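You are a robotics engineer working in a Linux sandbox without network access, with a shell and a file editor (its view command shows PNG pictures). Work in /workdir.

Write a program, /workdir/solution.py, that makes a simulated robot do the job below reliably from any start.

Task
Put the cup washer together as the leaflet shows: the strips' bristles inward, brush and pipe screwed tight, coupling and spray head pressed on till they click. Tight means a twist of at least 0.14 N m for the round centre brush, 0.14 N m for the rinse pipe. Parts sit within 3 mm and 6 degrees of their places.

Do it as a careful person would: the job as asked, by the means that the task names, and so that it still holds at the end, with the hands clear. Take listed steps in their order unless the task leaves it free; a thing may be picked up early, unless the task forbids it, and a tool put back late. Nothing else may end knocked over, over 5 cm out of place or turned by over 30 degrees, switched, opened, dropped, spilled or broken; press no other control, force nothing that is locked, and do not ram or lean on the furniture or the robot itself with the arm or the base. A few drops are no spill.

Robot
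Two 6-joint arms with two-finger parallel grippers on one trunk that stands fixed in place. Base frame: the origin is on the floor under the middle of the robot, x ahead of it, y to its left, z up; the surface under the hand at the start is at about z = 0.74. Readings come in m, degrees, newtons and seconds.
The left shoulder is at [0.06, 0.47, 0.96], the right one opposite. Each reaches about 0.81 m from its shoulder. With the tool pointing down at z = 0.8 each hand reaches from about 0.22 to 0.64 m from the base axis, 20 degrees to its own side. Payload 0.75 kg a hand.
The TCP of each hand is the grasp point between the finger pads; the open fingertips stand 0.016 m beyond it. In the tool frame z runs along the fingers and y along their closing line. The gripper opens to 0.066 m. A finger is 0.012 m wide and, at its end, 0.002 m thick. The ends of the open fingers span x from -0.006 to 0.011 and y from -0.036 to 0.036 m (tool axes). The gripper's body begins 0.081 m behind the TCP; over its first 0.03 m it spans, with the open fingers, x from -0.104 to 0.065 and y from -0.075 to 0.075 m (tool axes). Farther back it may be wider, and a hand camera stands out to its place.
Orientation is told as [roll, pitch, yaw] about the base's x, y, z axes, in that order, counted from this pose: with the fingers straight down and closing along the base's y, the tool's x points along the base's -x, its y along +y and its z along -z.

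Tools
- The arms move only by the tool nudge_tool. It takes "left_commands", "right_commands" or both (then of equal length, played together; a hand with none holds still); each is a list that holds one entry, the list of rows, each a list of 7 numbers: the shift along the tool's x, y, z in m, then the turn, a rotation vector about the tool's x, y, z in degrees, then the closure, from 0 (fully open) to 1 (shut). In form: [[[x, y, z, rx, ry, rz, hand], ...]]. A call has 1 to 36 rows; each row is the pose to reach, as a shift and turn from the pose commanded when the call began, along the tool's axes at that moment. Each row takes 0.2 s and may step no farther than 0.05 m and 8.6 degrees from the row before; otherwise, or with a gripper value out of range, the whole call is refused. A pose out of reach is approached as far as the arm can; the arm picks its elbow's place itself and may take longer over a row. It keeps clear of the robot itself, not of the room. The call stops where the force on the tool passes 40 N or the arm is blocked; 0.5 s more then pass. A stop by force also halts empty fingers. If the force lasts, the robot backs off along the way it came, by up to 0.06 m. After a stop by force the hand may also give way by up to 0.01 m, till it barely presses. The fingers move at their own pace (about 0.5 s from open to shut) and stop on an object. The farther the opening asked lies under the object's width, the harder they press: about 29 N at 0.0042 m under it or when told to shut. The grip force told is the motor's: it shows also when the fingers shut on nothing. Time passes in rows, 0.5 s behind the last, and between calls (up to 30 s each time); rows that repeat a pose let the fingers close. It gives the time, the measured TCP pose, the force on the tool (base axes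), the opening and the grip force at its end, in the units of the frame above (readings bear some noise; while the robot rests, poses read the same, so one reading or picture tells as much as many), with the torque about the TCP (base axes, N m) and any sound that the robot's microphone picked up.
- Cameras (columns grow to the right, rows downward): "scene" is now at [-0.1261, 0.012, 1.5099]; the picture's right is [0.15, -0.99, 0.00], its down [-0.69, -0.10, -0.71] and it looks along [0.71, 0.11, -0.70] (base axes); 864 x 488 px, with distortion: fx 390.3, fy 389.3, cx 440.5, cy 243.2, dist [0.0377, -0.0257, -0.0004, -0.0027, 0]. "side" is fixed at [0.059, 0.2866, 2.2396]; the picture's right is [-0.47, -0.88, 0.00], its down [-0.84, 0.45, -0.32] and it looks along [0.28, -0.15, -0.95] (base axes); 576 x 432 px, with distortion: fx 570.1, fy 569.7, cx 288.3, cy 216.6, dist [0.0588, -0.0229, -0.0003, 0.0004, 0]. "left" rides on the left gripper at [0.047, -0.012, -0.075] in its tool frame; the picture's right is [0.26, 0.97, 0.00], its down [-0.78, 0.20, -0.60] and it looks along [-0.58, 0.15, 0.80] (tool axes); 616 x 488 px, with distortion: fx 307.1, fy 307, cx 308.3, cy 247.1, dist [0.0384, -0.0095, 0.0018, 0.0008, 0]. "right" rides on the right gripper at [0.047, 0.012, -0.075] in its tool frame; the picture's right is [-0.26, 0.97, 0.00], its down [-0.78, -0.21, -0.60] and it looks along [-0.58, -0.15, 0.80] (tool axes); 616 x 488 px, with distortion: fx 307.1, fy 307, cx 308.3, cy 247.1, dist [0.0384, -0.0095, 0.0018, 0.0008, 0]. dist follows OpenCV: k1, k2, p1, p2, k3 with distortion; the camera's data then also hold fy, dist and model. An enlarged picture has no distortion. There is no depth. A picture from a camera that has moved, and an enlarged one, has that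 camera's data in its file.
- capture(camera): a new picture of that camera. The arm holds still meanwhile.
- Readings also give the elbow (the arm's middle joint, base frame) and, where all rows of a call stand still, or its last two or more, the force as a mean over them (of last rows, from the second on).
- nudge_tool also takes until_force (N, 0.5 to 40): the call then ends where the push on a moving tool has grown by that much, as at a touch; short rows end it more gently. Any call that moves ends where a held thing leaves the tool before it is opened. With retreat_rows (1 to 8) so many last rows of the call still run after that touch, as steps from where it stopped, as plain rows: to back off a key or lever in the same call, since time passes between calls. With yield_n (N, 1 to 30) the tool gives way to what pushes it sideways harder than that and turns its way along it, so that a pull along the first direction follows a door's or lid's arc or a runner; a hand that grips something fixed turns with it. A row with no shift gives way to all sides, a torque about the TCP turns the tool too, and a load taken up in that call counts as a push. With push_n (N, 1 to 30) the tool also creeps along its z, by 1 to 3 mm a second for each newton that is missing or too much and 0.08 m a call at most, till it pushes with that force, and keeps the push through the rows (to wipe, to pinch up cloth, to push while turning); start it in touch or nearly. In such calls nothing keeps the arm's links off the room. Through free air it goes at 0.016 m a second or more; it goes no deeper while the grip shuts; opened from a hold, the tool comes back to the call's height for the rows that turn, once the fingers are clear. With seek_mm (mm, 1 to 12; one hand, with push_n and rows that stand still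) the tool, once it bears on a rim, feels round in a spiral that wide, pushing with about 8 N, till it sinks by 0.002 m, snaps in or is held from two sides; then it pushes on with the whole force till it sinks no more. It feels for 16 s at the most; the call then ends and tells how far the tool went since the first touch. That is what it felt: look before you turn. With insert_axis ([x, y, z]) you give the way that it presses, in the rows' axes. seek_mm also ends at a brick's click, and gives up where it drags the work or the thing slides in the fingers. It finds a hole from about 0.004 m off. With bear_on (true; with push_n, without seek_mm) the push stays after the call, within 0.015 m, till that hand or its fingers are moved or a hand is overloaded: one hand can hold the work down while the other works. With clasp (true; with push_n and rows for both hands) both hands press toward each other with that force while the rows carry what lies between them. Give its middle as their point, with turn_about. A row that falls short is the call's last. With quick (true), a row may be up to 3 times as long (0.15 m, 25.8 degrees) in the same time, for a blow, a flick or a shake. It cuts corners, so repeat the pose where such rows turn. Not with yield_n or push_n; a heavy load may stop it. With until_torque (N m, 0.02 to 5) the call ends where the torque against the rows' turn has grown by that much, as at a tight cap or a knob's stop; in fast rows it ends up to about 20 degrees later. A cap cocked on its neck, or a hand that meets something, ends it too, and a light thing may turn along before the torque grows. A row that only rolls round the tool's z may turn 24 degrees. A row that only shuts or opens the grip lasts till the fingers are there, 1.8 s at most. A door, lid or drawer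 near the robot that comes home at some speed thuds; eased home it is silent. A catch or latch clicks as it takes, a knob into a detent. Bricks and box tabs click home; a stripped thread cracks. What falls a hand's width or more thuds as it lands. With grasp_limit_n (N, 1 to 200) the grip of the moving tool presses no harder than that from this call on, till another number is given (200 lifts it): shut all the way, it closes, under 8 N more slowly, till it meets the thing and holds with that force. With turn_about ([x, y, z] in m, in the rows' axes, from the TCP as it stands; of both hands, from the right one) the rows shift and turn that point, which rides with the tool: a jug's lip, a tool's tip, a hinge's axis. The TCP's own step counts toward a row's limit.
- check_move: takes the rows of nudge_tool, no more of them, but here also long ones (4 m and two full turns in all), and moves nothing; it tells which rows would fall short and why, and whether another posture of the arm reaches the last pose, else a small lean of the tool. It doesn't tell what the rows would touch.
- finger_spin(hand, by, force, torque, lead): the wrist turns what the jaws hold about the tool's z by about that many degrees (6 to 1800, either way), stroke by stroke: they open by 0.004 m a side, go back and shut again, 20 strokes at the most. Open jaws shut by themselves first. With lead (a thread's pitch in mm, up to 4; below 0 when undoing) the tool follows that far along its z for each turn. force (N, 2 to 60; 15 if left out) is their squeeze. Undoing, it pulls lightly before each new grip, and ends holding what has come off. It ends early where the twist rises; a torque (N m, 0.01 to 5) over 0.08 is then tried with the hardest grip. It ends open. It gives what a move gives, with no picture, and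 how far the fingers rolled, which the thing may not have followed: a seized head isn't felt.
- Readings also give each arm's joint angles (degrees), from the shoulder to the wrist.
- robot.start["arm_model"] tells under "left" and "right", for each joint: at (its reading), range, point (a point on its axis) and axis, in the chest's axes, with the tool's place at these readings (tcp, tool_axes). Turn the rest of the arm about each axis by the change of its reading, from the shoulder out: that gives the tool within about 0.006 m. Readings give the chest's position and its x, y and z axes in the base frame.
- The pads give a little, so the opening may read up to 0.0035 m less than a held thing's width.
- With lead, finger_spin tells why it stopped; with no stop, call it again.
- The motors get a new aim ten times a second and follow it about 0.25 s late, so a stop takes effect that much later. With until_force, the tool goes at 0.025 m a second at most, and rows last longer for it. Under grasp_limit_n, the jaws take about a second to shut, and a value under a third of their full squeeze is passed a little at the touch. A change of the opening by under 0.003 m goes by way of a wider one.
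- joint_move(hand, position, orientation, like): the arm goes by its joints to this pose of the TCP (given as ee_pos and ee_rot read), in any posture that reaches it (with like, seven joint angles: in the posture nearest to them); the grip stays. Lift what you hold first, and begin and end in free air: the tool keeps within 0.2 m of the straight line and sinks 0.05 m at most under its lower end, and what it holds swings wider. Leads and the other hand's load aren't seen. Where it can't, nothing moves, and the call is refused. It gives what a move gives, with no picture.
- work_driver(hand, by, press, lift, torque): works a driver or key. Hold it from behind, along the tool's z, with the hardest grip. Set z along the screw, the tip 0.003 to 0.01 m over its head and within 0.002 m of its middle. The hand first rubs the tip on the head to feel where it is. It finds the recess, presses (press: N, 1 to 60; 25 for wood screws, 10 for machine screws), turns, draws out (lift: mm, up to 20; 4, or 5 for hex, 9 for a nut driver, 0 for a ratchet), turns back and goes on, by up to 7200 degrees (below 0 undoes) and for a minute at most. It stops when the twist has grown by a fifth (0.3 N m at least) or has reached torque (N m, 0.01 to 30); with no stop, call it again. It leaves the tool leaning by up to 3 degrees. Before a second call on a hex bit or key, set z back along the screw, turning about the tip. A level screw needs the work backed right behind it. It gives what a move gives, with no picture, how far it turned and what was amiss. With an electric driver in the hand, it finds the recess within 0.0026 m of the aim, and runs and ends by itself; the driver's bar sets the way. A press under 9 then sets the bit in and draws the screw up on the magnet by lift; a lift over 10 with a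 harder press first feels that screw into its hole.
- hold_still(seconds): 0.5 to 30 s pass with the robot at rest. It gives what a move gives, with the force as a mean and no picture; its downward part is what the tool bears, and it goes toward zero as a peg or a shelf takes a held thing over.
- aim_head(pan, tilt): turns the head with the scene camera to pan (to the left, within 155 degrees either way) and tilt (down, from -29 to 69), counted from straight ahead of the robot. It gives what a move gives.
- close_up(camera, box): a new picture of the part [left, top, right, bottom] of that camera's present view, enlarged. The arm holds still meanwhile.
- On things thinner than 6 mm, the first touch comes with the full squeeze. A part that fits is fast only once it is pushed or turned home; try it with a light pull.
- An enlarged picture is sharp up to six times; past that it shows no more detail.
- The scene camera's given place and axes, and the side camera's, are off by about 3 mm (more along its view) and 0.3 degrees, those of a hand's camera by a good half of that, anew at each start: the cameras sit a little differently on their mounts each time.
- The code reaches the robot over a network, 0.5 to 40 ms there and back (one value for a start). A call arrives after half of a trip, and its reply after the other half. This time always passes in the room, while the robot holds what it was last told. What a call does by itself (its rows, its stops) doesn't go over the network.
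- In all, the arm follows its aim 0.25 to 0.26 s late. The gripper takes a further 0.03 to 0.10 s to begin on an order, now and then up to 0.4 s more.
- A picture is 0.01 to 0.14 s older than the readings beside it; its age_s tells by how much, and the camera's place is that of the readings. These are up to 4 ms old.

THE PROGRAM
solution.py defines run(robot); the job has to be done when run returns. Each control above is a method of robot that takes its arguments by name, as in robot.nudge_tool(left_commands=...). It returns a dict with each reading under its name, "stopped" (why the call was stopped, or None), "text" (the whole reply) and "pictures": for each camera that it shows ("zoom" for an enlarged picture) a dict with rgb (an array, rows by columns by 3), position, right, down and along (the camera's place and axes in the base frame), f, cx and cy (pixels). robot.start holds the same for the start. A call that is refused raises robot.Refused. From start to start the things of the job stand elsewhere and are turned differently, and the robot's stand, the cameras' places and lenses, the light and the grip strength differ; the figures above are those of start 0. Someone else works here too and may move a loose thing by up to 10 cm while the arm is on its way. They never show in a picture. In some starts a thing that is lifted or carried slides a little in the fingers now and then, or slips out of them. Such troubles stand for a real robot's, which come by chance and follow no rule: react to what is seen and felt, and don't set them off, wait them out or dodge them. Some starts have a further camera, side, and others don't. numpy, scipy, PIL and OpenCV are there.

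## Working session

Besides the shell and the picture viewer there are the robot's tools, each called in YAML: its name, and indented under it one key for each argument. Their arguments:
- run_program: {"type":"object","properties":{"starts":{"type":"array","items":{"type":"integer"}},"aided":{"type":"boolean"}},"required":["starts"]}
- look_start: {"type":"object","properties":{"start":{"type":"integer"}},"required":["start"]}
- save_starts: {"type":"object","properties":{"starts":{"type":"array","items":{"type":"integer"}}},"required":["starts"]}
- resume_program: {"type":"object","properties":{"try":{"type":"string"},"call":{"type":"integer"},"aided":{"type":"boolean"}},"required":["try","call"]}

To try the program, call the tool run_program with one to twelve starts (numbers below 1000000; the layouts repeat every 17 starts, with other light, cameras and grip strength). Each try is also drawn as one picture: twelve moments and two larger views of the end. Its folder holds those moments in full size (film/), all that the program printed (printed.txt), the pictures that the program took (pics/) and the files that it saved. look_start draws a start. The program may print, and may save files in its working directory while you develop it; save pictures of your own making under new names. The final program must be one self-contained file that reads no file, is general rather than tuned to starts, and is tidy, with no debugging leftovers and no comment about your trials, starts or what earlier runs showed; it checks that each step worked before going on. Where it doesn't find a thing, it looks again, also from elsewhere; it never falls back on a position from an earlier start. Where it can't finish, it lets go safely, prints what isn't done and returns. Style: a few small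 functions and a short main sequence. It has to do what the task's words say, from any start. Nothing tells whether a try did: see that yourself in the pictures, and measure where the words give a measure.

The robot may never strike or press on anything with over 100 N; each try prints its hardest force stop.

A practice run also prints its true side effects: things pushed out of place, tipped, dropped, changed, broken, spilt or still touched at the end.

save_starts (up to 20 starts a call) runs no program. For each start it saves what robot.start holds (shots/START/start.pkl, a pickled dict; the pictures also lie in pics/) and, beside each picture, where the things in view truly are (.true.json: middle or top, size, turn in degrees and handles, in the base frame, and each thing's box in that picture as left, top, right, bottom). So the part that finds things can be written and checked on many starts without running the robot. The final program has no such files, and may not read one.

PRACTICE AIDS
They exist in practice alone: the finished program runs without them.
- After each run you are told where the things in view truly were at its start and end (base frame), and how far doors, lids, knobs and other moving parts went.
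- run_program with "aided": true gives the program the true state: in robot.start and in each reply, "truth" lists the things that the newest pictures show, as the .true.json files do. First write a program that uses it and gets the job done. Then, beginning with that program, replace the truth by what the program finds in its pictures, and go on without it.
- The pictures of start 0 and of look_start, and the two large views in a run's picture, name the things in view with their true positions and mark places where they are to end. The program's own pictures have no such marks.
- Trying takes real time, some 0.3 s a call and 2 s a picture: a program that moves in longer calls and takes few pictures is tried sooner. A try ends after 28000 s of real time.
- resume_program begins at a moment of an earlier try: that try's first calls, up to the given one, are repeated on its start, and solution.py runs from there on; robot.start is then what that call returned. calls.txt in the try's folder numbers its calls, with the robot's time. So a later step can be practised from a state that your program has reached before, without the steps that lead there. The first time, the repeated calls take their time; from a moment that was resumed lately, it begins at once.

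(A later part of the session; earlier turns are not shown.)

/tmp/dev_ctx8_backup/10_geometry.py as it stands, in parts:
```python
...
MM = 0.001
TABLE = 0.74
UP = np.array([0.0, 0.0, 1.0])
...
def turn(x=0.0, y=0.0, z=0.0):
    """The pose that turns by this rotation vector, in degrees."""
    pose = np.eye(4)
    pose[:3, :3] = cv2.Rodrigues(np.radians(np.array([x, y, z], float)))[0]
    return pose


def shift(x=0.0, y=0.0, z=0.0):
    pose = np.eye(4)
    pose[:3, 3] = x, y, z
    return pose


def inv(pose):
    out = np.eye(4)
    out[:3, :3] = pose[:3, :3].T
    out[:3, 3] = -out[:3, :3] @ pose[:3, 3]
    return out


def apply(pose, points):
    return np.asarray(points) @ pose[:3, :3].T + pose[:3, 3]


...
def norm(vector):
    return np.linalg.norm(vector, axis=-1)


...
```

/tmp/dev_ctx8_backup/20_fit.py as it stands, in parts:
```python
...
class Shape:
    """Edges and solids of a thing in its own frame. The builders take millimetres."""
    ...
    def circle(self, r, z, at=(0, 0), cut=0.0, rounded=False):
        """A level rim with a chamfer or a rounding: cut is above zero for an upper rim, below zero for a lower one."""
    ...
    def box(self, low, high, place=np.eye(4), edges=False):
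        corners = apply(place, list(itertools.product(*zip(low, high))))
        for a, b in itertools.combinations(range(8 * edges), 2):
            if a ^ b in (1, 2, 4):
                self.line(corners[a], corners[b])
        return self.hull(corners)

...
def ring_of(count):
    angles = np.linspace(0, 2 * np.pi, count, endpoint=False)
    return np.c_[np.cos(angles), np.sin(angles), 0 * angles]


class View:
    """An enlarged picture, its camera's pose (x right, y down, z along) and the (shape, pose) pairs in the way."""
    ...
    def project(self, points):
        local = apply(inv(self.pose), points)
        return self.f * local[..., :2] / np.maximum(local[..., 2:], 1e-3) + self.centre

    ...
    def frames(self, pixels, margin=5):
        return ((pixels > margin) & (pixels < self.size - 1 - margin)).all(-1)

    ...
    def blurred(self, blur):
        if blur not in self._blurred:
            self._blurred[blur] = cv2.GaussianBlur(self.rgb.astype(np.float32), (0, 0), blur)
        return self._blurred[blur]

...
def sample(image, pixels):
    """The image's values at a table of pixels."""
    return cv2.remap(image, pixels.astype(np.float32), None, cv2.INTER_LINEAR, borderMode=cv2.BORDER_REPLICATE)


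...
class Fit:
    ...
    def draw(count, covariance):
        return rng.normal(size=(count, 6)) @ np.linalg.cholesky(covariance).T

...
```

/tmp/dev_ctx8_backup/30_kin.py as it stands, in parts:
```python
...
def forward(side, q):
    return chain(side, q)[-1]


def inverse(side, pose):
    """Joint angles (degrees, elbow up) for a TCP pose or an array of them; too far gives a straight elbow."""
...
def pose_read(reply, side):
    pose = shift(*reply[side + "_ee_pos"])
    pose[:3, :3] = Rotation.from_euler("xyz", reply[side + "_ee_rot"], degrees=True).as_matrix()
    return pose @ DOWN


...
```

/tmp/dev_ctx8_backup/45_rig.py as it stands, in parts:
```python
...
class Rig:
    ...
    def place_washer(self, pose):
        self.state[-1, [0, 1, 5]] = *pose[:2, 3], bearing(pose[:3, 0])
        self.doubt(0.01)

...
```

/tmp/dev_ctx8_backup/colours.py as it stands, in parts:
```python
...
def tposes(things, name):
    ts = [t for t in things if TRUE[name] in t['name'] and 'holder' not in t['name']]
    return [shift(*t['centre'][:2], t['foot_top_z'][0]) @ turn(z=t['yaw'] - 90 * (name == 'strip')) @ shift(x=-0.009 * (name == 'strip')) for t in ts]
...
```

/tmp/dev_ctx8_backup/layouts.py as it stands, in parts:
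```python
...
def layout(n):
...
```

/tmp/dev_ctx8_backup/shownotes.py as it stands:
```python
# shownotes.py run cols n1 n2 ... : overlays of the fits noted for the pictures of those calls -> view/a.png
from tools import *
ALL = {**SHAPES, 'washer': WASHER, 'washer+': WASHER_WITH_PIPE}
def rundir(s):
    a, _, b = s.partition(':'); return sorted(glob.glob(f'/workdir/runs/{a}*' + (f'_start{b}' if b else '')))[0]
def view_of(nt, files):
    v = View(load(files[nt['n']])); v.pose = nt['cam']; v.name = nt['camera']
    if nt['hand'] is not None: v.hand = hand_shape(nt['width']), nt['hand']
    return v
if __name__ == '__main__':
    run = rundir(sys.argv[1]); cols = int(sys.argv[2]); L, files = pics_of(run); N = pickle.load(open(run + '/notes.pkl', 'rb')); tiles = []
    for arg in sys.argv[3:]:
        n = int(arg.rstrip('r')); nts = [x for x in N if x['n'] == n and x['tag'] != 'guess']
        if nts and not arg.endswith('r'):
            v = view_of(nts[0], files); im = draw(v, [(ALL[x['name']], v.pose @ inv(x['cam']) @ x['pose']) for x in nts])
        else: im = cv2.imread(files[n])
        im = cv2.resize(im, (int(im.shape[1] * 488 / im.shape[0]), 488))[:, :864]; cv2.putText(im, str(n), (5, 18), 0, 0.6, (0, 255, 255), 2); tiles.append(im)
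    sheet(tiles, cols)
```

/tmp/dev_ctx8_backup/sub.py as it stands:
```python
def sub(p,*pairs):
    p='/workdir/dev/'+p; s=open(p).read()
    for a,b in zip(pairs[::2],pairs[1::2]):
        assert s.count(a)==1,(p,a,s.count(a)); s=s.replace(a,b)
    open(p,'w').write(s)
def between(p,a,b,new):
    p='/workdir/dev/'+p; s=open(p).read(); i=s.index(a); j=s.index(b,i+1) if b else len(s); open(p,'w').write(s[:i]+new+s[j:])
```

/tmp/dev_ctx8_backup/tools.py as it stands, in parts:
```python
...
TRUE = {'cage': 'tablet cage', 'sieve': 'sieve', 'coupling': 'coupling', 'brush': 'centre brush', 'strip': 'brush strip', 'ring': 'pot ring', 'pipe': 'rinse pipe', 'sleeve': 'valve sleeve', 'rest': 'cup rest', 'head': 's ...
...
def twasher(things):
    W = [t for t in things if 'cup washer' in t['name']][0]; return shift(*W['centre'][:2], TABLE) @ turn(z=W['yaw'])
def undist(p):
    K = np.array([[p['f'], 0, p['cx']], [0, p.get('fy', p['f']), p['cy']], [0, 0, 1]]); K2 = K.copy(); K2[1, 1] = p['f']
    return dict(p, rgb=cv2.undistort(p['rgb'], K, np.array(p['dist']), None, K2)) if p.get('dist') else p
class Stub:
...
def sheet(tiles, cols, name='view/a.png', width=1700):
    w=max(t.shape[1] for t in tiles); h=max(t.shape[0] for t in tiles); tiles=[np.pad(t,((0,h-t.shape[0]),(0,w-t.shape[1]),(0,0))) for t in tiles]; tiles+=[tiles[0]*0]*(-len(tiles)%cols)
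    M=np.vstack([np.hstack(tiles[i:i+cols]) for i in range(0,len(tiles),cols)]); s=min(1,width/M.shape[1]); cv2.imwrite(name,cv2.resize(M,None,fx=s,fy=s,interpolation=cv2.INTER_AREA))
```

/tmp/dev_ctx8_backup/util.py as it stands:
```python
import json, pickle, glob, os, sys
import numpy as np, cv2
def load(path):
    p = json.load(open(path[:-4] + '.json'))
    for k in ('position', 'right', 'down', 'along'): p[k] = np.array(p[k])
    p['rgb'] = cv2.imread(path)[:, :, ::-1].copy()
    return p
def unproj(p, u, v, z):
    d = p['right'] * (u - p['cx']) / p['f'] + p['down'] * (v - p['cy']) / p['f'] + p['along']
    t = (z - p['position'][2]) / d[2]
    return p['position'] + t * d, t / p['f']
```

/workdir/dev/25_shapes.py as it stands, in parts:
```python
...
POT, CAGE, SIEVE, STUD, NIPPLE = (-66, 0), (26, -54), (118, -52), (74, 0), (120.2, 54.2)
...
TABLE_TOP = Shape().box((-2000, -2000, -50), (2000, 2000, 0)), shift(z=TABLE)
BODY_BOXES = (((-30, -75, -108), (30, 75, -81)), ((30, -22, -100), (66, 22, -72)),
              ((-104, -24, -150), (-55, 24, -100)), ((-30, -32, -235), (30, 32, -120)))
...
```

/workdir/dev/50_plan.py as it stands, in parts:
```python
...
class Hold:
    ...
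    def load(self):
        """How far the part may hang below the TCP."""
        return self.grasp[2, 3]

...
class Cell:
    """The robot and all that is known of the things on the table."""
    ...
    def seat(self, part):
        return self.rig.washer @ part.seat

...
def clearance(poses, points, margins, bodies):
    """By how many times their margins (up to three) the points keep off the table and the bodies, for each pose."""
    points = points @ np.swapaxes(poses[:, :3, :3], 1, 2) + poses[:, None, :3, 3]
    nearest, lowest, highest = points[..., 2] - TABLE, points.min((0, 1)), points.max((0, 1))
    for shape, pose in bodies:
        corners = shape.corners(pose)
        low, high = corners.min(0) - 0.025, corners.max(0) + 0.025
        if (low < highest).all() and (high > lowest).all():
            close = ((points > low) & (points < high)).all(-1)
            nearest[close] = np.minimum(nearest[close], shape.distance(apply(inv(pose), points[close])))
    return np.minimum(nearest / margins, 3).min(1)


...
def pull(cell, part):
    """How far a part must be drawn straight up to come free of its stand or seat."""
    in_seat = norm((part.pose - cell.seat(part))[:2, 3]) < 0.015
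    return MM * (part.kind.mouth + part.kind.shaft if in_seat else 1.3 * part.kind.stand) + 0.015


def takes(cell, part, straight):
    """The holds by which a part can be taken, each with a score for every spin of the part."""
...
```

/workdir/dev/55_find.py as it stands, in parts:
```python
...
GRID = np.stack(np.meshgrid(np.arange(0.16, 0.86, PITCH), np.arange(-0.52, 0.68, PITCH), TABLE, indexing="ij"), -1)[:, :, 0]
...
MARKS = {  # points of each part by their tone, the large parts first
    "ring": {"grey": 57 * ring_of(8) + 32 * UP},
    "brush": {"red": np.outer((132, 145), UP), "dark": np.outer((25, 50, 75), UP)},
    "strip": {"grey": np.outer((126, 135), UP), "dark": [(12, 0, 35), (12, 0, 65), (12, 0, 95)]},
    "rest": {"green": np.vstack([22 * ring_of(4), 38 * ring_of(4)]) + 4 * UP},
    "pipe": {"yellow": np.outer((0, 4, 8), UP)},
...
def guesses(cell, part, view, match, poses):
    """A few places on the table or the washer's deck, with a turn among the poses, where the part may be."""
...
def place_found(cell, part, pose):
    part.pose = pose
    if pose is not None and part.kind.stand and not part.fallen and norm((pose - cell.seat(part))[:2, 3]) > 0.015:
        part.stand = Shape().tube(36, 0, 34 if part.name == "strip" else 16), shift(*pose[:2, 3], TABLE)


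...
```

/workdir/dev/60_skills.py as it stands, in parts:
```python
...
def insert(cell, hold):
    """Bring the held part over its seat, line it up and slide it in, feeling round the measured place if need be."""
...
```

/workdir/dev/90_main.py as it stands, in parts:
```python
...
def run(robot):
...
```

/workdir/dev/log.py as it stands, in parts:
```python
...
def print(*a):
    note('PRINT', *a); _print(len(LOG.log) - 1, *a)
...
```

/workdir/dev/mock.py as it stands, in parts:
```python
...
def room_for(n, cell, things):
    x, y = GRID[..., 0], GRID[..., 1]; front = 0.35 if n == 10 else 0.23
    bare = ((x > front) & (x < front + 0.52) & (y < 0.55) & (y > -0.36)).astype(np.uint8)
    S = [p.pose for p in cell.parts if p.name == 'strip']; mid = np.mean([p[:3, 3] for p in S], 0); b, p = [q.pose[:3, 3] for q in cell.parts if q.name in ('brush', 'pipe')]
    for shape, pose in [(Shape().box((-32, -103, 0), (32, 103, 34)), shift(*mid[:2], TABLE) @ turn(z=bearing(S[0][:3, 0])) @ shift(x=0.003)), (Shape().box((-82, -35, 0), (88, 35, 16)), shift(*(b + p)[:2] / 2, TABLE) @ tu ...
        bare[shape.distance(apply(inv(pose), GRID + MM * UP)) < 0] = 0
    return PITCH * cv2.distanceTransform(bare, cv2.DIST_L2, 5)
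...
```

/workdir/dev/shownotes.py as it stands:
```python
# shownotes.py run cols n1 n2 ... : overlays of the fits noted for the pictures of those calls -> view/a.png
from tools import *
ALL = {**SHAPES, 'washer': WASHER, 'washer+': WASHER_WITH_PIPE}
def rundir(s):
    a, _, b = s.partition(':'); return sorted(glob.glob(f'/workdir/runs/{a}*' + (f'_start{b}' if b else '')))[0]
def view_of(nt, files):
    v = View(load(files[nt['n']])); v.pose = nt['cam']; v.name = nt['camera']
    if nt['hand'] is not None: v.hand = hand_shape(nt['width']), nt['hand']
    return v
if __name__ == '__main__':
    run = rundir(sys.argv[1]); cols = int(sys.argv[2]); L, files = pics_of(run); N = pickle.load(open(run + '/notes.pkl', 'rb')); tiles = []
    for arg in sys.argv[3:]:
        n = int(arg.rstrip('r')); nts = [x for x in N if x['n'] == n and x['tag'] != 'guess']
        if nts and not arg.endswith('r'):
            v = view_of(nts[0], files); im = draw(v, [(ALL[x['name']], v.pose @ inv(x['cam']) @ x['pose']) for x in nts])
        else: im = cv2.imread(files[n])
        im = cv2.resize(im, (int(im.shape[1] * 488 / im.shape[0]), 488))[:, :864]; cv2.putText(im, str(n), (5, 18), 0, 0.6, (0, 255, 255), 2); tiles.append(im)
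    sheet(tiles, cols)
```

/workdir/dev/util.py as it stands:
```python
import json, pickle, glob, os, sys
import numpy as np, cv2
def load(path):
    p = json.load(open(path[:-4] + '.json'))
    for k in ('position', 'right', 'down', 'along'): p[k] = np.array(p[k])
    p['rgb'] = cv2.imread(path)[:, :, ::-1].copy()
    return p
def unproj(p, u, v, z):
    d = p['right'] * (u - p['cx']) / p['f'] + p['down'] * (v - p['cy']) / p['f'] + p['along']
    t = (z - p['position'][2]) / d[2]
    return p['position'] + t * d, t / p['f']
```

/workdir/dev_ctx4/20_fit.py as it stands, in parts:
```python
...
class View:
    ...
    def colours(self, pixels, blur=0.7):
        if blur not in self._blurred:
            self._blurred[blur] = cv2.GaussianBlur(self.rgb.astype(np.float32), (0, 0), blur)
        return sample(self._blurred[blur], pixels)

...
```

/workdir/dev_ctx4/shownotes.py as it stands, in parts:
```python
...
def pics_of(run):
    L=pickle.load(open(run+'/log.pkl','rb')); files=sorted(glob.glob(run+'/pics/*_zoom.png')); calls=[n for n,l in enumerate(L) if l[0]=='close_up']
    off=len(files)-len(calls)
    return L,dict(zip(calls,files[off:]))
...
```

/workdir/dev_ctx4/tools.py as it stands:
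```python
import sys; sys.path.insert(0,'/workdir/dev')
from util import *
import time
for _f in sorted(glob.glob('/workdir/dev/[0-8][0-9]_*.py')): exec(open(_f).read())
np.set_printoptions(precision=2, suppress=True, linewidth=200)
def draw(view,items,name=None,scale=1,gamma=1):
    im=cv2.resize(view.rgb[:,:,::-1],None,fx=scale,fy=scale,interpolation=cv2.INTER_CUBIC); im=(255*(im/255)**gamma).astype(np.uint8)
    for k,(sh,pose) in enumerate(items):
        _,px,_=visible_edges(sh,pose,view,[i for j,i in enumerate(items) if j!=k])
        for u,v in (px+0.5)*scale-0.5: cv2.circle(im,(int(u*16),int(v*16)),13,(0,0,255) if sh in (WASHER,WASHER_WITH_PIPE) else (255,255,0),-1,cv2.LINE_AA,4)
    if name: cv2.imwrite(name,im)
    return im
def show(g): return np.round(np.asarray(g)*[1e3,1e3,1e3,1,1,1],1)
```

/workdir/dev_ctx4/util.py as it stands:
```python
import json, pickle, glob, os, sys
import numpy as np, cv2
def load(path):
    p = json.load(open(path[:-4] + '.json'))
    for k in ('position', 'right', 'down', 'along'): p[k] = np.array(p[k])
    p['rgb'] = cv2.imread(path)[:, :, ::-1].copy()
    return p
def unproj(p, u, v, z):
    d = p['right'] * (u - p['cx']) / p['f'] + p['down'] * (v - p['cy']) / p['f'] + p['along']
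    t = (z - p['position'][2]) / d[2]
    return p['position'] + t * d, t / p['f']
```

```bash
cd /workdir && export OMP_NUM_THREADS=1 OPENBLAS_NUM_THREADS=1 && python3 dev/shownotes.py 022:141 2 133r 134r && cp view/a.png view/b.png && python3 dev/shownotes.py 022:140 4 92r 96 100 140 && cp view/a.png view/c.png && python3 dev/shownotes.py 022:137 4 242r 243r 301 324 && python3 - <<'E'
import cv2, numpy as np
ims=[cv2.imread(f'/workdir/view/{n}.png') for n in 'bca']; W=max(i.shape[1] for i in ims)
cv2.imwrite('/workdir/view/a.png', np.vstack([np.pad(i,((0,0),(0,W-i.shape[1]),(0,0))) for i in ims]))
E
cat dev/calls.py; python3 dev/calls.py 022:137 300 307 | cut -c1-200
```

```text
# calls.py RUN:START a b : the calls' readings
from shownotes import *
run=rundir(sys.argv[1]); L=pickle.load(open(run+'/log.pkl','rb'))
for n in range(int(sys.argv[2]),int(sys.argv[3])+1):
    name,kw,d=L[n]; side=kw.get('hand') or next((s for s in SHOULDER if s+'_commands' in kw),None)
    if side: print(n,side[0],len(kw.get(side+'_commands',[[]])[0]),f"t{d['t']}",np.round(1e3*np.array(d[side+'_ee_pos']),1).tolist(),np.round(inverse(side,pose_read(d,side))).astype(int).tolist(),'F',d[side+'_contact_force'],'w',d[side+'_gripper_width'],d[side+'_grasp_force'],(d['stopped'] or '')[:60])
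    elif len(sys.argv)>4: print(n,kw.get('camera'),[(t['centre'],t['tilt']) for t in d.get('truth') or [] if sys.argv[4] in t['name']])
300 r 5 t853.7 [303.2, 41.9, 807.5] [70, 47, 67, -19, 58, -114] F [0.1, 0.2, -0.8] w 0.0444 0.0 
302 r 7 t855.4 [303.0, 43.7, 780.4] [70, 50, 68, -20, 55, -113] F [-0.3, -3.2, 7.9] w 0.0444 0.1 
303 r 5 t856.3 [303.1, 42.8, 780.5] [70, 50, 68, -20, 55, -113] F [-1.3, -2.8, 8.8] w 0.0444 0.0 
304 r 5 t857.3 [303.1, 42.8, 780.4] [70, 50, 68, -20, 55, -113] F [-0.9, -3.4, 9.9] w 0.0444 0.0 
305 r 5 t858.2 [303.1, 42.8, 780.4] [70, 50, 68, -20, 55, -113] F [-2.5, -7.3, 10.9] w 0.0444 0.0 
306 r 5 t859.1 [303.2, 42.4, 780.2] [70, 50, 68, -20, 55, -112] F [-3.7, -8.8, 13.7] w 0.0444 0.1 
307 r 5 t860.0 [303.2, 42.3, 780.2] [70, 50, 68, -20, 55, -112] F [-1.1, -5.1, 11.7] w 0.0444 0.1 Traceback (most recent call last):
  File "/workdir/dev/shownotes.py", line 16, in <module>
    else: im = cv2.imread(files[n])
                          ~~~~~^^^
KeyError: 243
```

```bash
cd /workdir && export OMP_NUM_THREADS=1 OPENBLAS_NUM_THREADS=1 && cat > dev/stack.py <<'E'
# stack.py "RUN:START n n n" "RUN:START n n" ... : one row of overlays for each -> view/a.png
import sys, subprocess, cv2, numpy as np
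rows = []
for spec in sys.argv[1:]:
    run, *ns = spec.split(); subprocess.run(['python3', '/workdir/dev/shownotes.py', run, str(len(ns)), *ns], check=True); rows.append(cv2.imread('/workdir/view/a.png'))
W = max(i.shape[1] for i in rows); cv2.imwrite('/workdir/view/a.png', np.vstack([np.pad(i, ((0, 0), (0, W - i.shape[1]), (0, 0))) for i in rows]))
E
python3 dev/stack.py "022:141 133r 134r" "022:140 93r 96 100 140" "022:137 237r 301 324"; python3 - <<'E'
import sys; sys.path.insert(0,'/workdir/dev')
from shownotes import *
L=pickle.load(open(rundir('022:137')+'/log.pkl','rb'))
print([(n,l[0][:5],l[1].get('camera')) for n,l in enumerate(L) if 228<n<245])
E
```

```text
[(229, 'nudge', None), (230, 'nudge', None), (231, 'nudge', None), (232, 'nudge', None), (233, 'joint', None), (234, 'joint', None), (235, 'close', 'scene'), (236, 'close', 'scene'), (237, 'close', 'scene'), (238, 'nudge', None), (239, 'close', 'left'), (240, 'nudge', None), (241, 'nudge', None), (242, 'close', 'right'), (243, 'nudge', None), (244, 'nudge', None)]Traceback (most recent call last):
  File "/workdir/dev/shownotes.py", line 16, in <module>
    else: im = cv2.imread(files[n])
                          ~~~~~^^^
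KeyError: 93
Traceback (most recent call last):
  File "/workdir/dev/stack.py", line 5, in <module>
    run, *ns = spec.split(); subprocess.run(['python3', '/workdir/dev/shownotes.py', run, str(len(ns)), *ns], check=True); rows.append(cv2.imread('/workdir/view/a.png'))
                             ~~~~~~~~~~~~~~^^^^^^^^^^^^^^^^^^^^^^^^^^^^^^^^^^^^^^^^^^^^^^^^^^^^^^^^^^^^^^^^^^^^^^^^^^^^^^
subprocess.CalledProcessError: Command '['python3', '/workdir/dev/shownotes.py', '022:140', '4', '93r', '96', '100', '140']' returned non-zero exit status 1.
```

```bash
cd /workdir && export OMP_NUM_THREADS=1 OPENBLAS_NUM_THREADS=1 && sed -i "s/        n = int(arg.rstrip('r')); nts/        n = max(k for k in files if k <= int(arg.rstrip('r'))); nts/" dev/shownotes.py && python3 dev/stack.py "022:141 133r 134r" "022:140 90r 96 100 140" "022:137 237r 301 324"
```

```text
(no output)
```

View /workdir/view/a.png

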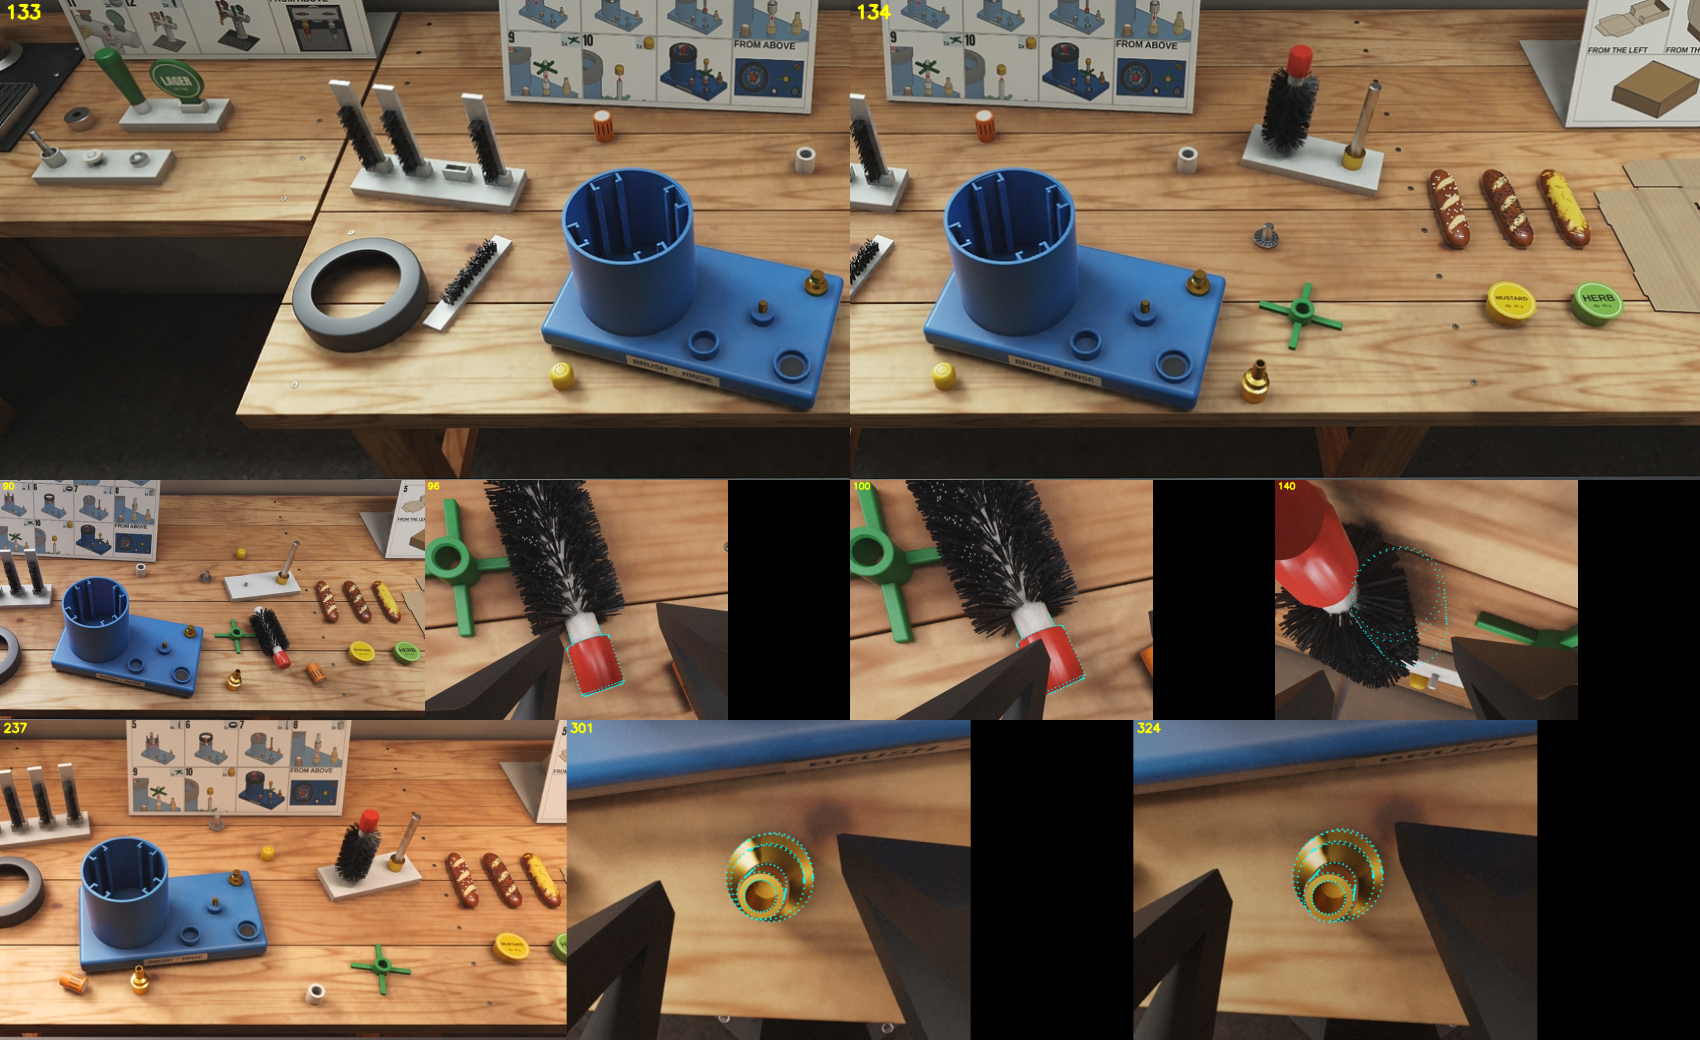

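```bash
cd /workdir && export OMP_NUM_THREADS=1 OPENBLAS_NUM_THREADS=1 && python3 - <<'E'
import sys; sys.path.insert(0,'/workdir/dev')
from shownotes import *
L=pickle.load(open(rundir('022:137')+'/log.pkl','rb'))
for n in (303,328):
    d=L[n][2]; rig=d['rig']; W=shift(z=TABLE) @ shift(*rig[-1, :3]) @ turn(*rig[-1, 3:])
    T=forward('right', inverse('right',pose_read(d,'right'))+rig[1]); print(T.round(3), W[:3,3], d['right_contact_force'], d['right_moment'])
    rim=apply(W, MM*(62*ring_of(24)+(*POT,154))); loc=apply(inv(T),rim)*1e3
    print(loc[norm(loc[:,:2])<120].round())
    print('deck', (apply(inv(T),apply(W, MM*np.array([(x,-79,34) for x in range(-140,100,20)])))*1e3).round()[2:8])
print([ (n,L[n][2]['right_ee_pos'],L[n][2]['right_contact_force']) for n in range(324,331) if 'right_ee_pos' in L[n][2]])
E
ls runs/022_start137/film
```

```text
[[ 0.91  0.26  0.33  0.3 ]
 [ 0.24 -0.96  0.1   0.06]
 [ 0.35 -0.01 -0.94  0.78]
 [ 0.    0.    0.    1.  ]] [0.42 0.01 0.74] [-1.3, -2.8, 8.8] [-0.13, 1.06, 0.15]
[[105. -28. -81.]
 [ 97. -14. -84.]
 [ 93.   2. -86.]
 [ 93.  18. -86.]
 [ 97.  34. -85.]
 [105.  48. -82.]]
deck [[ 40. -33.  23.]
 [ 38. -13.  22.]
 [ 35.   7.  21.]
 [ 33.  27.  19.]
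 [ 30.  47.  18.]
 [ 28.  66.  17.]]
[[ 0.9   0.27  0.34  0.3 ]
 [ 0.23 -0.96  0.13  0.06]
 [ 0.36 -0.04 -0.93  0.78]
 [ 0.    0.    0.    1.  ]] [0.42 0.01 0.74] [-2.8, -5.9, 11.2] [-0.12, 1.3, 0.54]
[[112. -37. -73.]
 [101. -26. -78.]
 [ 94. -12. -81.]
 [ 90.   4. -84.]
 [ 90.  20. -84.]
 [ 94.  36. -84.]
 [102.  50. -81.]]
deck [[ 35. -27.  25.]
 [ 33.  -7.  23.]
 [ 30.  13.  22.]
 [ 28.  32.  20.]
 [ 25.  52.  18.]
 [ 23.  72.  16.]]
[(325, [0.3058, 0.0492, 0.7825], [-1.6, -5.5, 10.9]), (326, [0.3059, 0.0491, 0.7825], [-1.8, -6.0, 12.7]), (327, [0.3059, 0.049, 0.7826], [-0.9, -6.2, 11.1]), (328, [0.306, 0.0487, 0.7826], [-2.8, -5.9, 11.2]), (329, [0.3059, 0.0483, 0.7823], [-1.7, -4.4, 9.8]), (330, [0.3063, 0.0476, 0.7825], [-2.7, -7.5, 12.2])]
00_0s.png
01_52s.png
02_88s.png
03_118s.png
04_156s.png
05_214s.png
06_291s.png
07_366s.png
08_460s.png
09_571s.png
10_734s.png
11_901s.png
```

View /workdir/runs/022_start137/film/11_901s.png

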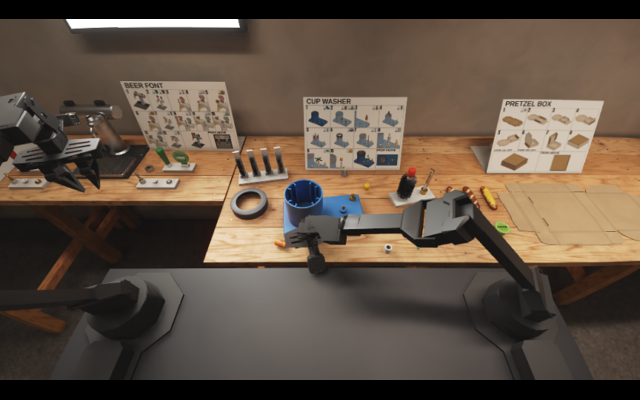

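```bash
cd /workdir && export OMP_NUM_THREADS=1 OPENBLAS_NUM_THREADS=1 && python3 - <<'E'
import sys; sys.path.insert(0,'/workdir/dev')
from tools import *
tiles=[]
for n in (0,10):
    st=Stub(n).start
    for cam in ('scene','side'):
        if cam not in st['pictures']: continue
        v=View(undist(st['pictures'][cam])); im=v.rgb[:,:,::-1].copy(); im=(255*(im/255.)**0.6).astype(np.uint8)
        for x,c in ((0.17,(0,0,255)),(0.2,(0,255,0))):
            for u,w in v.project(np.array([(x,y,0.833) for y in np.arange(-0.6,0.61,0.05)])): cv2.circle(im,(int(u),int(w)),1,c,-1)
        tiles.append(im)
sheet(tiles,2)
E
```

```text
Traceback (most recent call last):
  File "<stdin>", line 8, in <module>
  File "/workdir/dev/tools.py", line 24, in undist
    return dict(p, rgb=cv2.undistort(p['rgb'], K, np.array(p['dist']), None, K2)) if p.get('dist') else p
                                                                                     ~~~~~^^^^^^^^
ValueError: The truth value of an array with more than one element is ambiguous. Use a.any() or a.all()
```

```bash
cd /workdir && export OMP_NUM_THREADS=1 OPENBLAS_NUM_THREADS=1 && sed -i "s/if p.get('dist') else p/if p.get('dist') is not None else p/" dev/tools.py && python3 - <<'E'
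import sys; sys.path.insert(0,'/workdir/dev')
from tools import *
tiles=[]
for n in (0,10):
    st=Stub(n).start
    for cam in ('scene','side'):
        if cam not in st['pictures']: continue
        v=View(undist(st['pictures'][cam])); im=v.rgb[:,:,::-1].copy(); im=(255*(im/255.)**0.6).astype(np.uint8)
        for x,c in ((0.17,(0,0,255)),(0.2,(0,255,0))):
            for u,w in v.project(np.array([(x,y,0.833) for y in np.arange(-0.6,0.61,0.05)])): cv2.circle(im,(int(u),int(w)),1,c,-1)
        tiles.append(im)
sheet(tiles,2)
E
```

```text
(no output)
```

View /workdir/view/a.png

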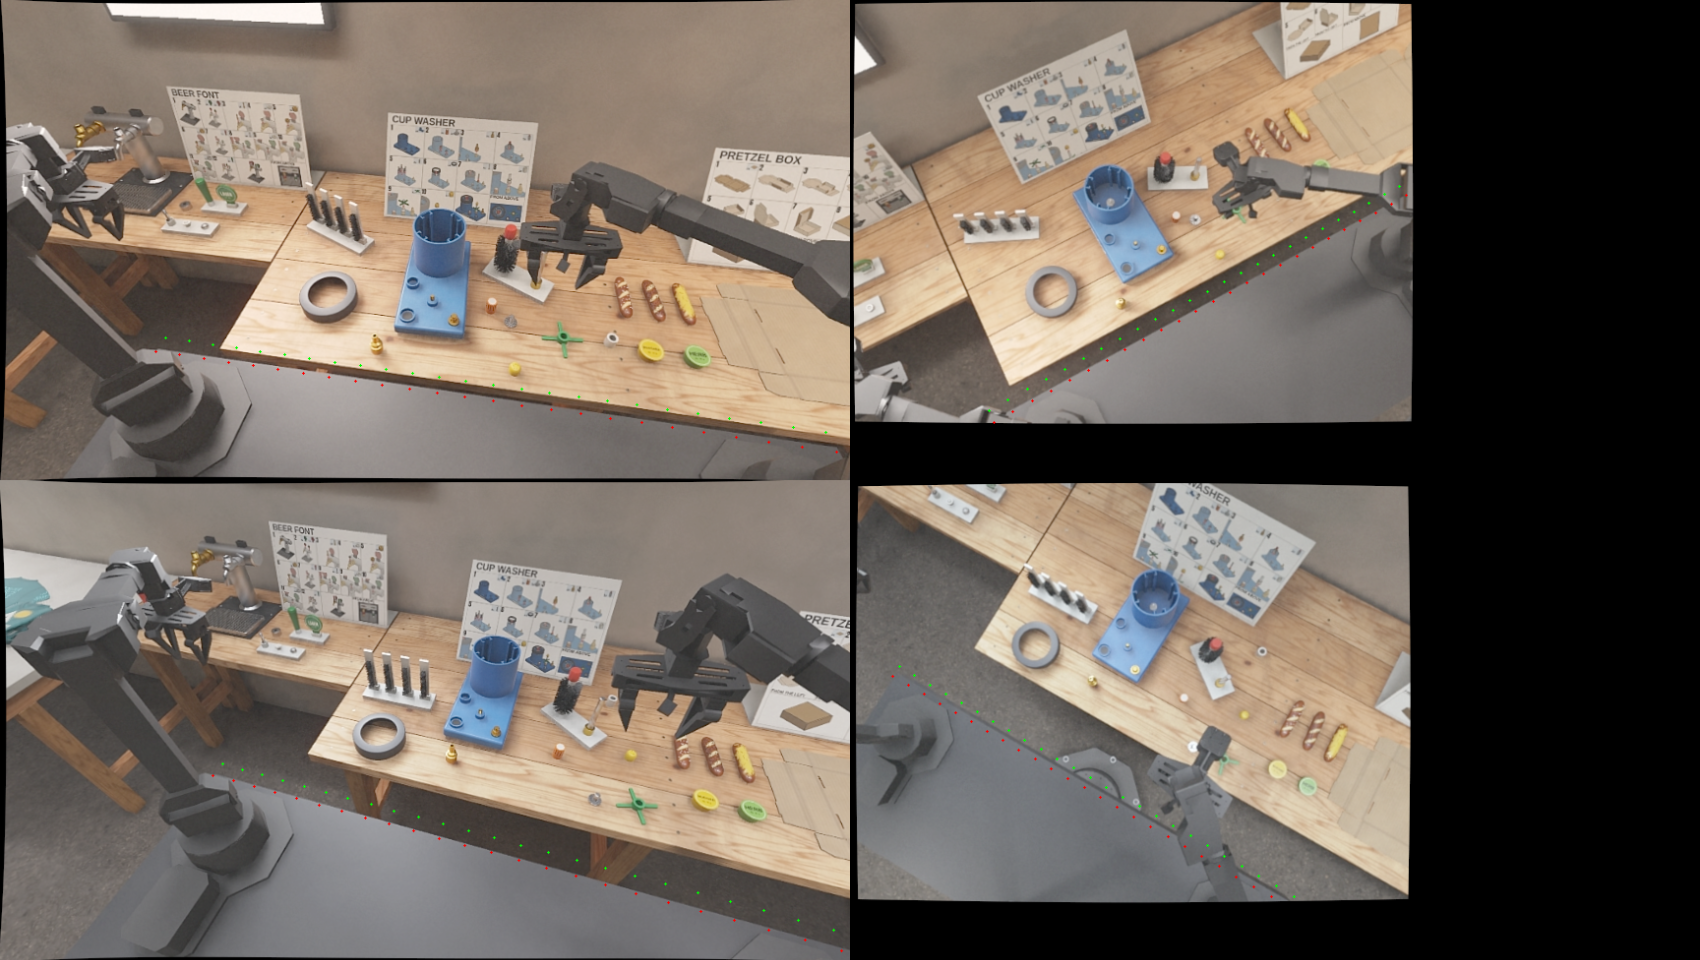

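```bash
cd /workdir && export OMP_NUM_THREADS=1 OPENBLAS_NUM_THREADS=1 && python3 - <<'E'
import sys; sys.path.insert(0,'/workdir/dev')
from sub import *
sub('25_shapes.py', 'BODY_BOXES = (', 'PLATFORM = Shape().box((-500, -700, 600), (180, 700, 838)), np.eye(4)  # that the arms stand on\nBODY_BOXES = (')
sub('50_plan.py', '''    for shape, pose in bodies:
        corners = shape.corners(pose)''', '''    for shape, pose in (PLATFORM, *bodies):
        corners = shape.corners(pose)''')
from shownotes import *
def tones_at(view, pts):
    pixels = view.project(GRID[35:135:2, 40:245:2]); colours = sample(view.blurred(0.7), pixels)[view.frames(pixels)] + 12
    warmth = colours[:, 0] / colours[:, 2]; wood = np.median(colours[warmth >= np.percentile(warmth, 30)], 0)
    raw = sample(view.blurred(0.7), view.project(pts)[None])[0]; c = np.log((raw+12)/wood)
    return [np.round([r-g, b-g, g],2).tolist() for r,g,b in c], raw.round().tolist()
for spec,n,name in (('022:137',46,'cage'),('022:137',236,'cage'),('022:140',90,'cage'),('022:140',90,'brush'),('022:141',133,'strip')):
    run=rundir(spec); L,files=pics_of(run); N=pickle.load(open(run+'/notes.pkl','rb')); n=max(x['n'] for x in N if x['n']<=n and x['tag']=='guess')
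    v=view_of([x for x in N if x['n']==n][0],files)
    for t in L[n][2]['truth']:
        if TRUE[name] in t['name'] and 'holder' not in t['name'] and t['tilt']>30: print(spec,n,t); print('   ',*tones_at(v, np.array(t['centre'])+np.outer((-0.012,-0.006,0,0.006,0.012),(0,1,0))),sep='\n    ')
# upright cages: whiteness of the top
for run in sorted(glob.glob('runs/021*')):
    L,files=pics_of(run); N=pickle.load(open(run+'/notes.pkl','rb')); out=[]
    for x in [x for x in N if x['name']=='cage' and (x['tag']=='spot' or x['tag']=='guess' and x['extra'][-1]>1)][:4]:
        v=view_of(x,files); c=sample(v.blurred(1.0), v.project(apply(x['pose'],[[0.038*UP]])))[0,0]; out.append(f"{x['camera'][0]}{c.min()/c.max():.2f}")
    print(run[-3:],*out,end=' | ')
E
```

```text
022:137 46 {'name': 'orange tablet cage', 'centre': [0.304, 0.151, 0.752], 'size': [0.024, 0.024, 0.038], 'yaw': -24.0, 'tilt': 90, 'foot_top_z': [0.736, 0.768]}
   
    [[0.03999999910593033, -0.029999999329447746, -0.14000000059604645], [-0.029999999329447746, -0.10999999940395355, 0.20999999344348907], [0.05999999865889549, -0.25999999046325684, 0.03999999910593033], [0.28999999165534973, -0.6499999761581421, -0.5], [0.25999999046325684, -0.6299999952316284, -0.17000000178813934]]
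    [[192.0, 128.0, 84.0], [255.0, 186.0, 112.0], [236.0, 155.0, 78.0], [168.0, 85.0, 23.0], [233.0, 123.0, 38.0]]
022:137 236 {'name': 'orange tablet cage', 'centre': [0.304, 0.151, 0.752], 'size': [0.024, 0.024, 0.038], 'yaw': -24.0, 'tilt': 90, 'foot_top_z': [0.736, 0.768]}
   
    [[0.009999999776482582, 0.029999999329447746, -0.14000000059604645], [0.009999999776482582, -0.17000000178813934, 0.18000000715255737], [0.12999999523162842, -0.3199999928474426, -0.15000000596046448], [0.23999999463558197, -0.47999998927116394, -0.2800000011920929], [0.28999999165534973, -0.5699999928474426, -0.20999999344348907]]
    [[182.0, 126.0, 86.0], [254.0, 177.0, 98.0], [203.0, 124.0, 56.0], [199.0, 108.0, 39.0], [226.0, 116.0, 38.0]]
022:140 90 {'name': 'orange tablet cage', 'centre': [0.317, -0.382, 0.752], 'size': [0.024, 0.024, 0.038], 'yaw': 105.0, 'tilt': 90, 'foot_top_z': [0.736, 0.768]}
   
    [[0.23999999463558197, -0.2800000011920929, -0.4000000059604645], [0.17000000178813934, -0.23000000417232513, -0.07999999821186066], [0.10000000149011612, -0.029999999329447746, -0.25], [0.2800000011920929, -0.20999999344348907, -0.5600000023841858], [0.38999998569488525, -0.28999999165534973, -0.6100000143051147]]
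    [[143.0, 82.0, 41.0], [187.0, 118.0, 65.0], [144.0, 97.0, 67.0], [125.0, 68.0, 37.0], [134.0, 65.0, 31.0]]
022:140 90 {'name': 'round centre brush', 'centre': [0.397, -0.303, 0.768], 'size': [0.056, 0.056, 0.151], 'yaw': 100.0, 'tilt': 90, 'foot_top_z': [0.729, 0.807]}
   
    [[-0.2800000011920929, 0.3100000023841858, -1.4900000095367432], [-0.27000001072883606, 0.3100000023841858, -1.3200000524520874], [-0.23999999463558197, 0.28999999165534973, -0.8700000047683716], [-0.23999999463558197, 0.30000001192092896, -0.9100000262260437], [-0.2800000011920929, 0.3100000023841858, -1.4600000381469727]]
    [[19.0, 20.0, 20.0], [25.0, 26.0, 27.0], [48.0, 47.0, 47.0], [46.0, 45.0, 46.0], [20.0, 21.0, 21.0]]
022:141 133 {'name': 'brush strip', 'centre': [0.457, 0.292, 0.752], 'size': [0.024, 0.024, 0.14], 'yaw': 66.0, 'tilt': 90, 'foot_top_z': [0.74, 0.763]}
   
    [[-0.20000000298023224, 0.27000001072883606, -0.20999999344348907], [-0.23999999463558197, 0.25, -0.009999999776482582], [-0.23999999463558197, 0.23000000417232513, -1.4700000286102295], [-0.23999999463558197, 0.23999999463558197, -1.4299999475479126], [-0.2199999988079071, 0.25, -1.0]]
    [[114.0, 112.0, 109.0], [135.0, 140.0, 134.0], [22.0, 23.0, 21.0], [23.0, 24.0, 23.0], [44.0, 44.0, 42.0]]
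102 s0.94 s0.95 l0.90 l0.87 | 104 s0.96 s0.96 l0.98 l0.93 | 107 r0.87 l0.94 l0.96 | 108 s0.97 s0.97 r0.96 r0.95 | 109 s0.93 r0.90 r0.89 | 110 s0.98 s0.98 l0.31 s0.98 | 112 s0.97 s0.97 r0.92 r0.91 | 113 s0.92 r0.87 r0.90 | 114 s0.88 s0.88 l0.83 l0.80 | 115 s0.97 s0.98 r0.99 r0.99 | 117 s0.99 s0.98 r0.94 r0.93 | 118 r0.92 l0.90 l0.89 | 
```

```bash
cd /workdir && export OMP_NUM_THREADS=1 OPENBLAS_NUM_THREADS=1 && cat > dev/state.py <<'E'
# state(RUN:START, call) -> a Cell with the true places of that moment (upright parts), for planning tests
from shownotes import *
import mock
def state(spec, n):
    run = rundir(spec); L = pickle.load(open(run + '/log.pkl', 'rb')); start = int(run.split('start')[-1]); cell = Cell(Stub(start % 17)); last = {}
    for l in L[:n + 1]:
        for name in {t['name'] for t in l[2].get('truth') or []}:
            ts = [t for t in l[2]['truth'] if t['name'] == name]
            if name != 'brush strip' or len(ts) == 4: last[name] = ts
    things = [t for ts in last.values() for t in ts]; cell.rig.place_washer(twasher(things))
    for name in MARKS:
        for part, pose in zip([p for p in cell.parts if p.name == name], tposes(things, name)):
            if norm((pose - cell.seat(part))[:2, 3]) < 0.01 or name == 'strip' and pose[2, 3] > 0.77: part.seated = part.done = True
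            else: place_found(cell, part, pose)
    c0 = Cell(Stub(start % 17))
    for name in MARKS:
        for part, pose in zip([p for p in c0.parts if p.name == name], tposes(layout(start % 17), name)): place_found(c0, part, pose)
    cell.room = mock.room_for(start % 17, c0, None); cell.table = cell.room > 0
    return cell
E
python3 - <<'E'
import sys; sys.path.insert(0,'/workdir/dev')
from state import *
cell=state('022:137',240); part=cell.parts[1]; print(part.pose[:3,3])
print('all', [(h.arm.side, round(np.degrees(np.arccos(-h.grasp[2,2]))), round(s.max(),1)) for h,s in takes(cell,part,pull(cell,part))])
for other in cell.parts:
    if other is part or other.pose is None: continue
    keep=other.pose, other.stand; other.pose=other.stand=None
    r=[(h.arm.side, round(np.degrees(np.arccos(-h.grasp[2,2]))), round(s.max(),1)) for h,s in takes(cell,part,pull(cell,part))]
    if r: print('without',other.name,r)
    other.pose,other.stand=keep
E
```

```text
[ 0.66 -0.09  0.74]
all [('right', 40, np.float64(-1.3)), ('right', 40, np.float64(0.4)), ('right', 50, np.float64(-1.6)), ('right', 45, np.float64(-0.2))]
without cage [('right', 40, np.float64(-1.3)), ('right', 40, np.float64(0.4)), ('right', 50, np.float64(-1.6)), ('right', 45, np.float64(-0.2))]
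without coupling [('right', 40, np.float64(-1.3)), ('right', 40, np.float64(0.4)), ('right', 50, np.float64(-1.6)), ('right', 45, np.float64(-0.2))]
without brush [('right', 40, np.float64(-1.3)), ('right', 40, np.float64(0.4)), ('right', 50, np.float64(-1.6)), ('right', 45, np.float64(-0.2))]
without strip [('right', 40, np.float64(-1.3)), ('right', 40, np.float64(0.4)), ('right', 50, np.float64(-1.6)), ('right', 45, np.float64(-0.2))]
without strip [('right', 40, np.float64(-1.3)), ('right', 40, np.float64(0.4)), ('right', 50, np.float64(-1.6)), ('right', 45, np.float64(-0.2))]
without strip [('right', 40, np.float64(-1.3)), ('right', 40, np.float64(0.4)), ('right', 50, np.float64(-1.6)), ('right', 45, np.float64(-0.2))]
without strip [('right', 40, np.float64(-1.3)), ('right', 40, np.float64(0.4)), ('right', 50, np.float64(-1.6)), ('right', 45, np.float64(-0.2))]
without ring [('right', 40, np.float64(-1.3)), ('right', 40, np.float64(0.4)), ('right', 50, np.float64(-1.6)), ('right', 45, np.float64(-0.2))]
without pipe [('right', 40, np.float64(-1.3)), ('right', 40, np.float64(0.4)), ('right', 50, np.float64(-1.6)), ('right', 45, np.float64(-0.2))]
without sleeve [('right', 40, np.float64(-1.3)), ('right', 40, np.float64(0.4)), ('right', 50, np.float64(-1.6)), ('right', 45, np.float64(-0.2))]
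without rest [('right', 40, np.float64(-1.3)), ('right', 40, np.float64(0.4)), ('right', 50, np.float64(-1.6)), ('right', 45, np.float64(-0.2))]
without head [('right', 40, np.float64(-1.0)), ('right', 40, np.float64(0.5)), ('right', 50, np.float64(-0.8)), ('right', 45, np.float64(0.4))]
```

```bash
cd /workdir && export OMP_NUM_THREADS=1 OPENBLAS_NUM_THREADS=1 && cat > dev/guesses.py <<'E'
# guesses.py RUN:START a b name : the best guesses noted between two calls, and the truth
from shownotes import *
run = rundir(sys.argv[1]); a, b, name = int(sys.argv[2]), int(sys.argv[3]), sys.argv[4]; L, files = pics_of(run); N = pickle.load(open(run + '/notes.pkl', 'rb')); tiles = []
print({(tuple(t['centre']), t['tilt']) for l in L[a:b + 1] for t in l[2].get('truth') or [] if TRUE[name] in t['name'] and 'holder' not in t['name']})
for g in sorted([x for x in N if x['tag'] == 'guess' and x['name'] == name and a <= x['n'] <= b], key=lambda x: -x['extra'][-1])[:6]:
    print('  ', g['n'], g['camera'], (g['pose'][:3, 3] * 1e3).round(), g['pose'][:3, 2].round(2), 'share %.2f tone %.2f shown %.2f score %.2f' % (g['share'], *g['extra'][1:]))
    v = view_of(g, files); im = draw(v, [(ALL[name], g['pose'])], scale=2); c = (2 * v.project(ALL[name].corners(g['pose']).mean(0))).astype(int).clip(0); tiles.append(np.pad(im, ((140, 140), (140, 140), (0, 0)))[c[1]:c[1] + 280, c[0]:c[0] + 280])
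sheet(tiles, 6)
E
python3 dev/guesses.py 022:137 236 243 sieve; python3 dev/guesses.py 022:141 0 20 head
```

```text
{((0.656, -0.085, 0.754), 0)}
   242 right [ 381. -116.  790.] [ 0.72  0.57 -0.38] share 0.65 tone 0.51 shown 0.91 score 0.90
   242 right [368. -33. 789.] [ 0.47  0.8  -0.37] share 0.58 tone 0.41 shown 0.81 score 0.78
   237 scene [ 528. -272.  756.] [ 0.89 -0.27 -0.36] share 0.46 tone 0.81 shown 0.79 score 0.76
   242 right [ 400. -114.  790.] [-0.89  0.29 -0.36] share 0.50 tone 0.44 shown 0.90 score 0.72
   242 right [465.  15. 790.] [ 0.48  0.8  -0.37] share 0.42 tone 0.78 shown 0.94 score 0.72
   236 scene [305. 380. 756.] [ 0.88  0.31 -0.36] share 0.41 tone 0.70 shown 1.00 score 0.71
{((0.374, 0.094, 0.751), 0)}
   13 scene [375.  96. 740.] [-0.  0.  1.] share 0.83 tone 0.89 shown 1.00 score 1.13
   14 scene [375.  96. 740.] [-0.  0.  1.] share 0.82 tone 0.92 shown 1.00 score 1.12
   14 scene [563. -74. 774.] [-0. -0.  1.] share 0.66 tone 0.81 shown 0.50 score 0.50
   13 scene [563. -75. 774.] [-0. -0.  1.] share 0.50 tone 0.83 shown 0.46 score 0.34
   13 scene [505. -33. 774.] [-0. -0.  1.] share 0.68 tone 0.27 shown 0.50 score 0.34
   13 scene [595. -80. 740.] [-0.  0.  1.] share 0.11 tone 0.85 shown 0.06 score 0.31
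```

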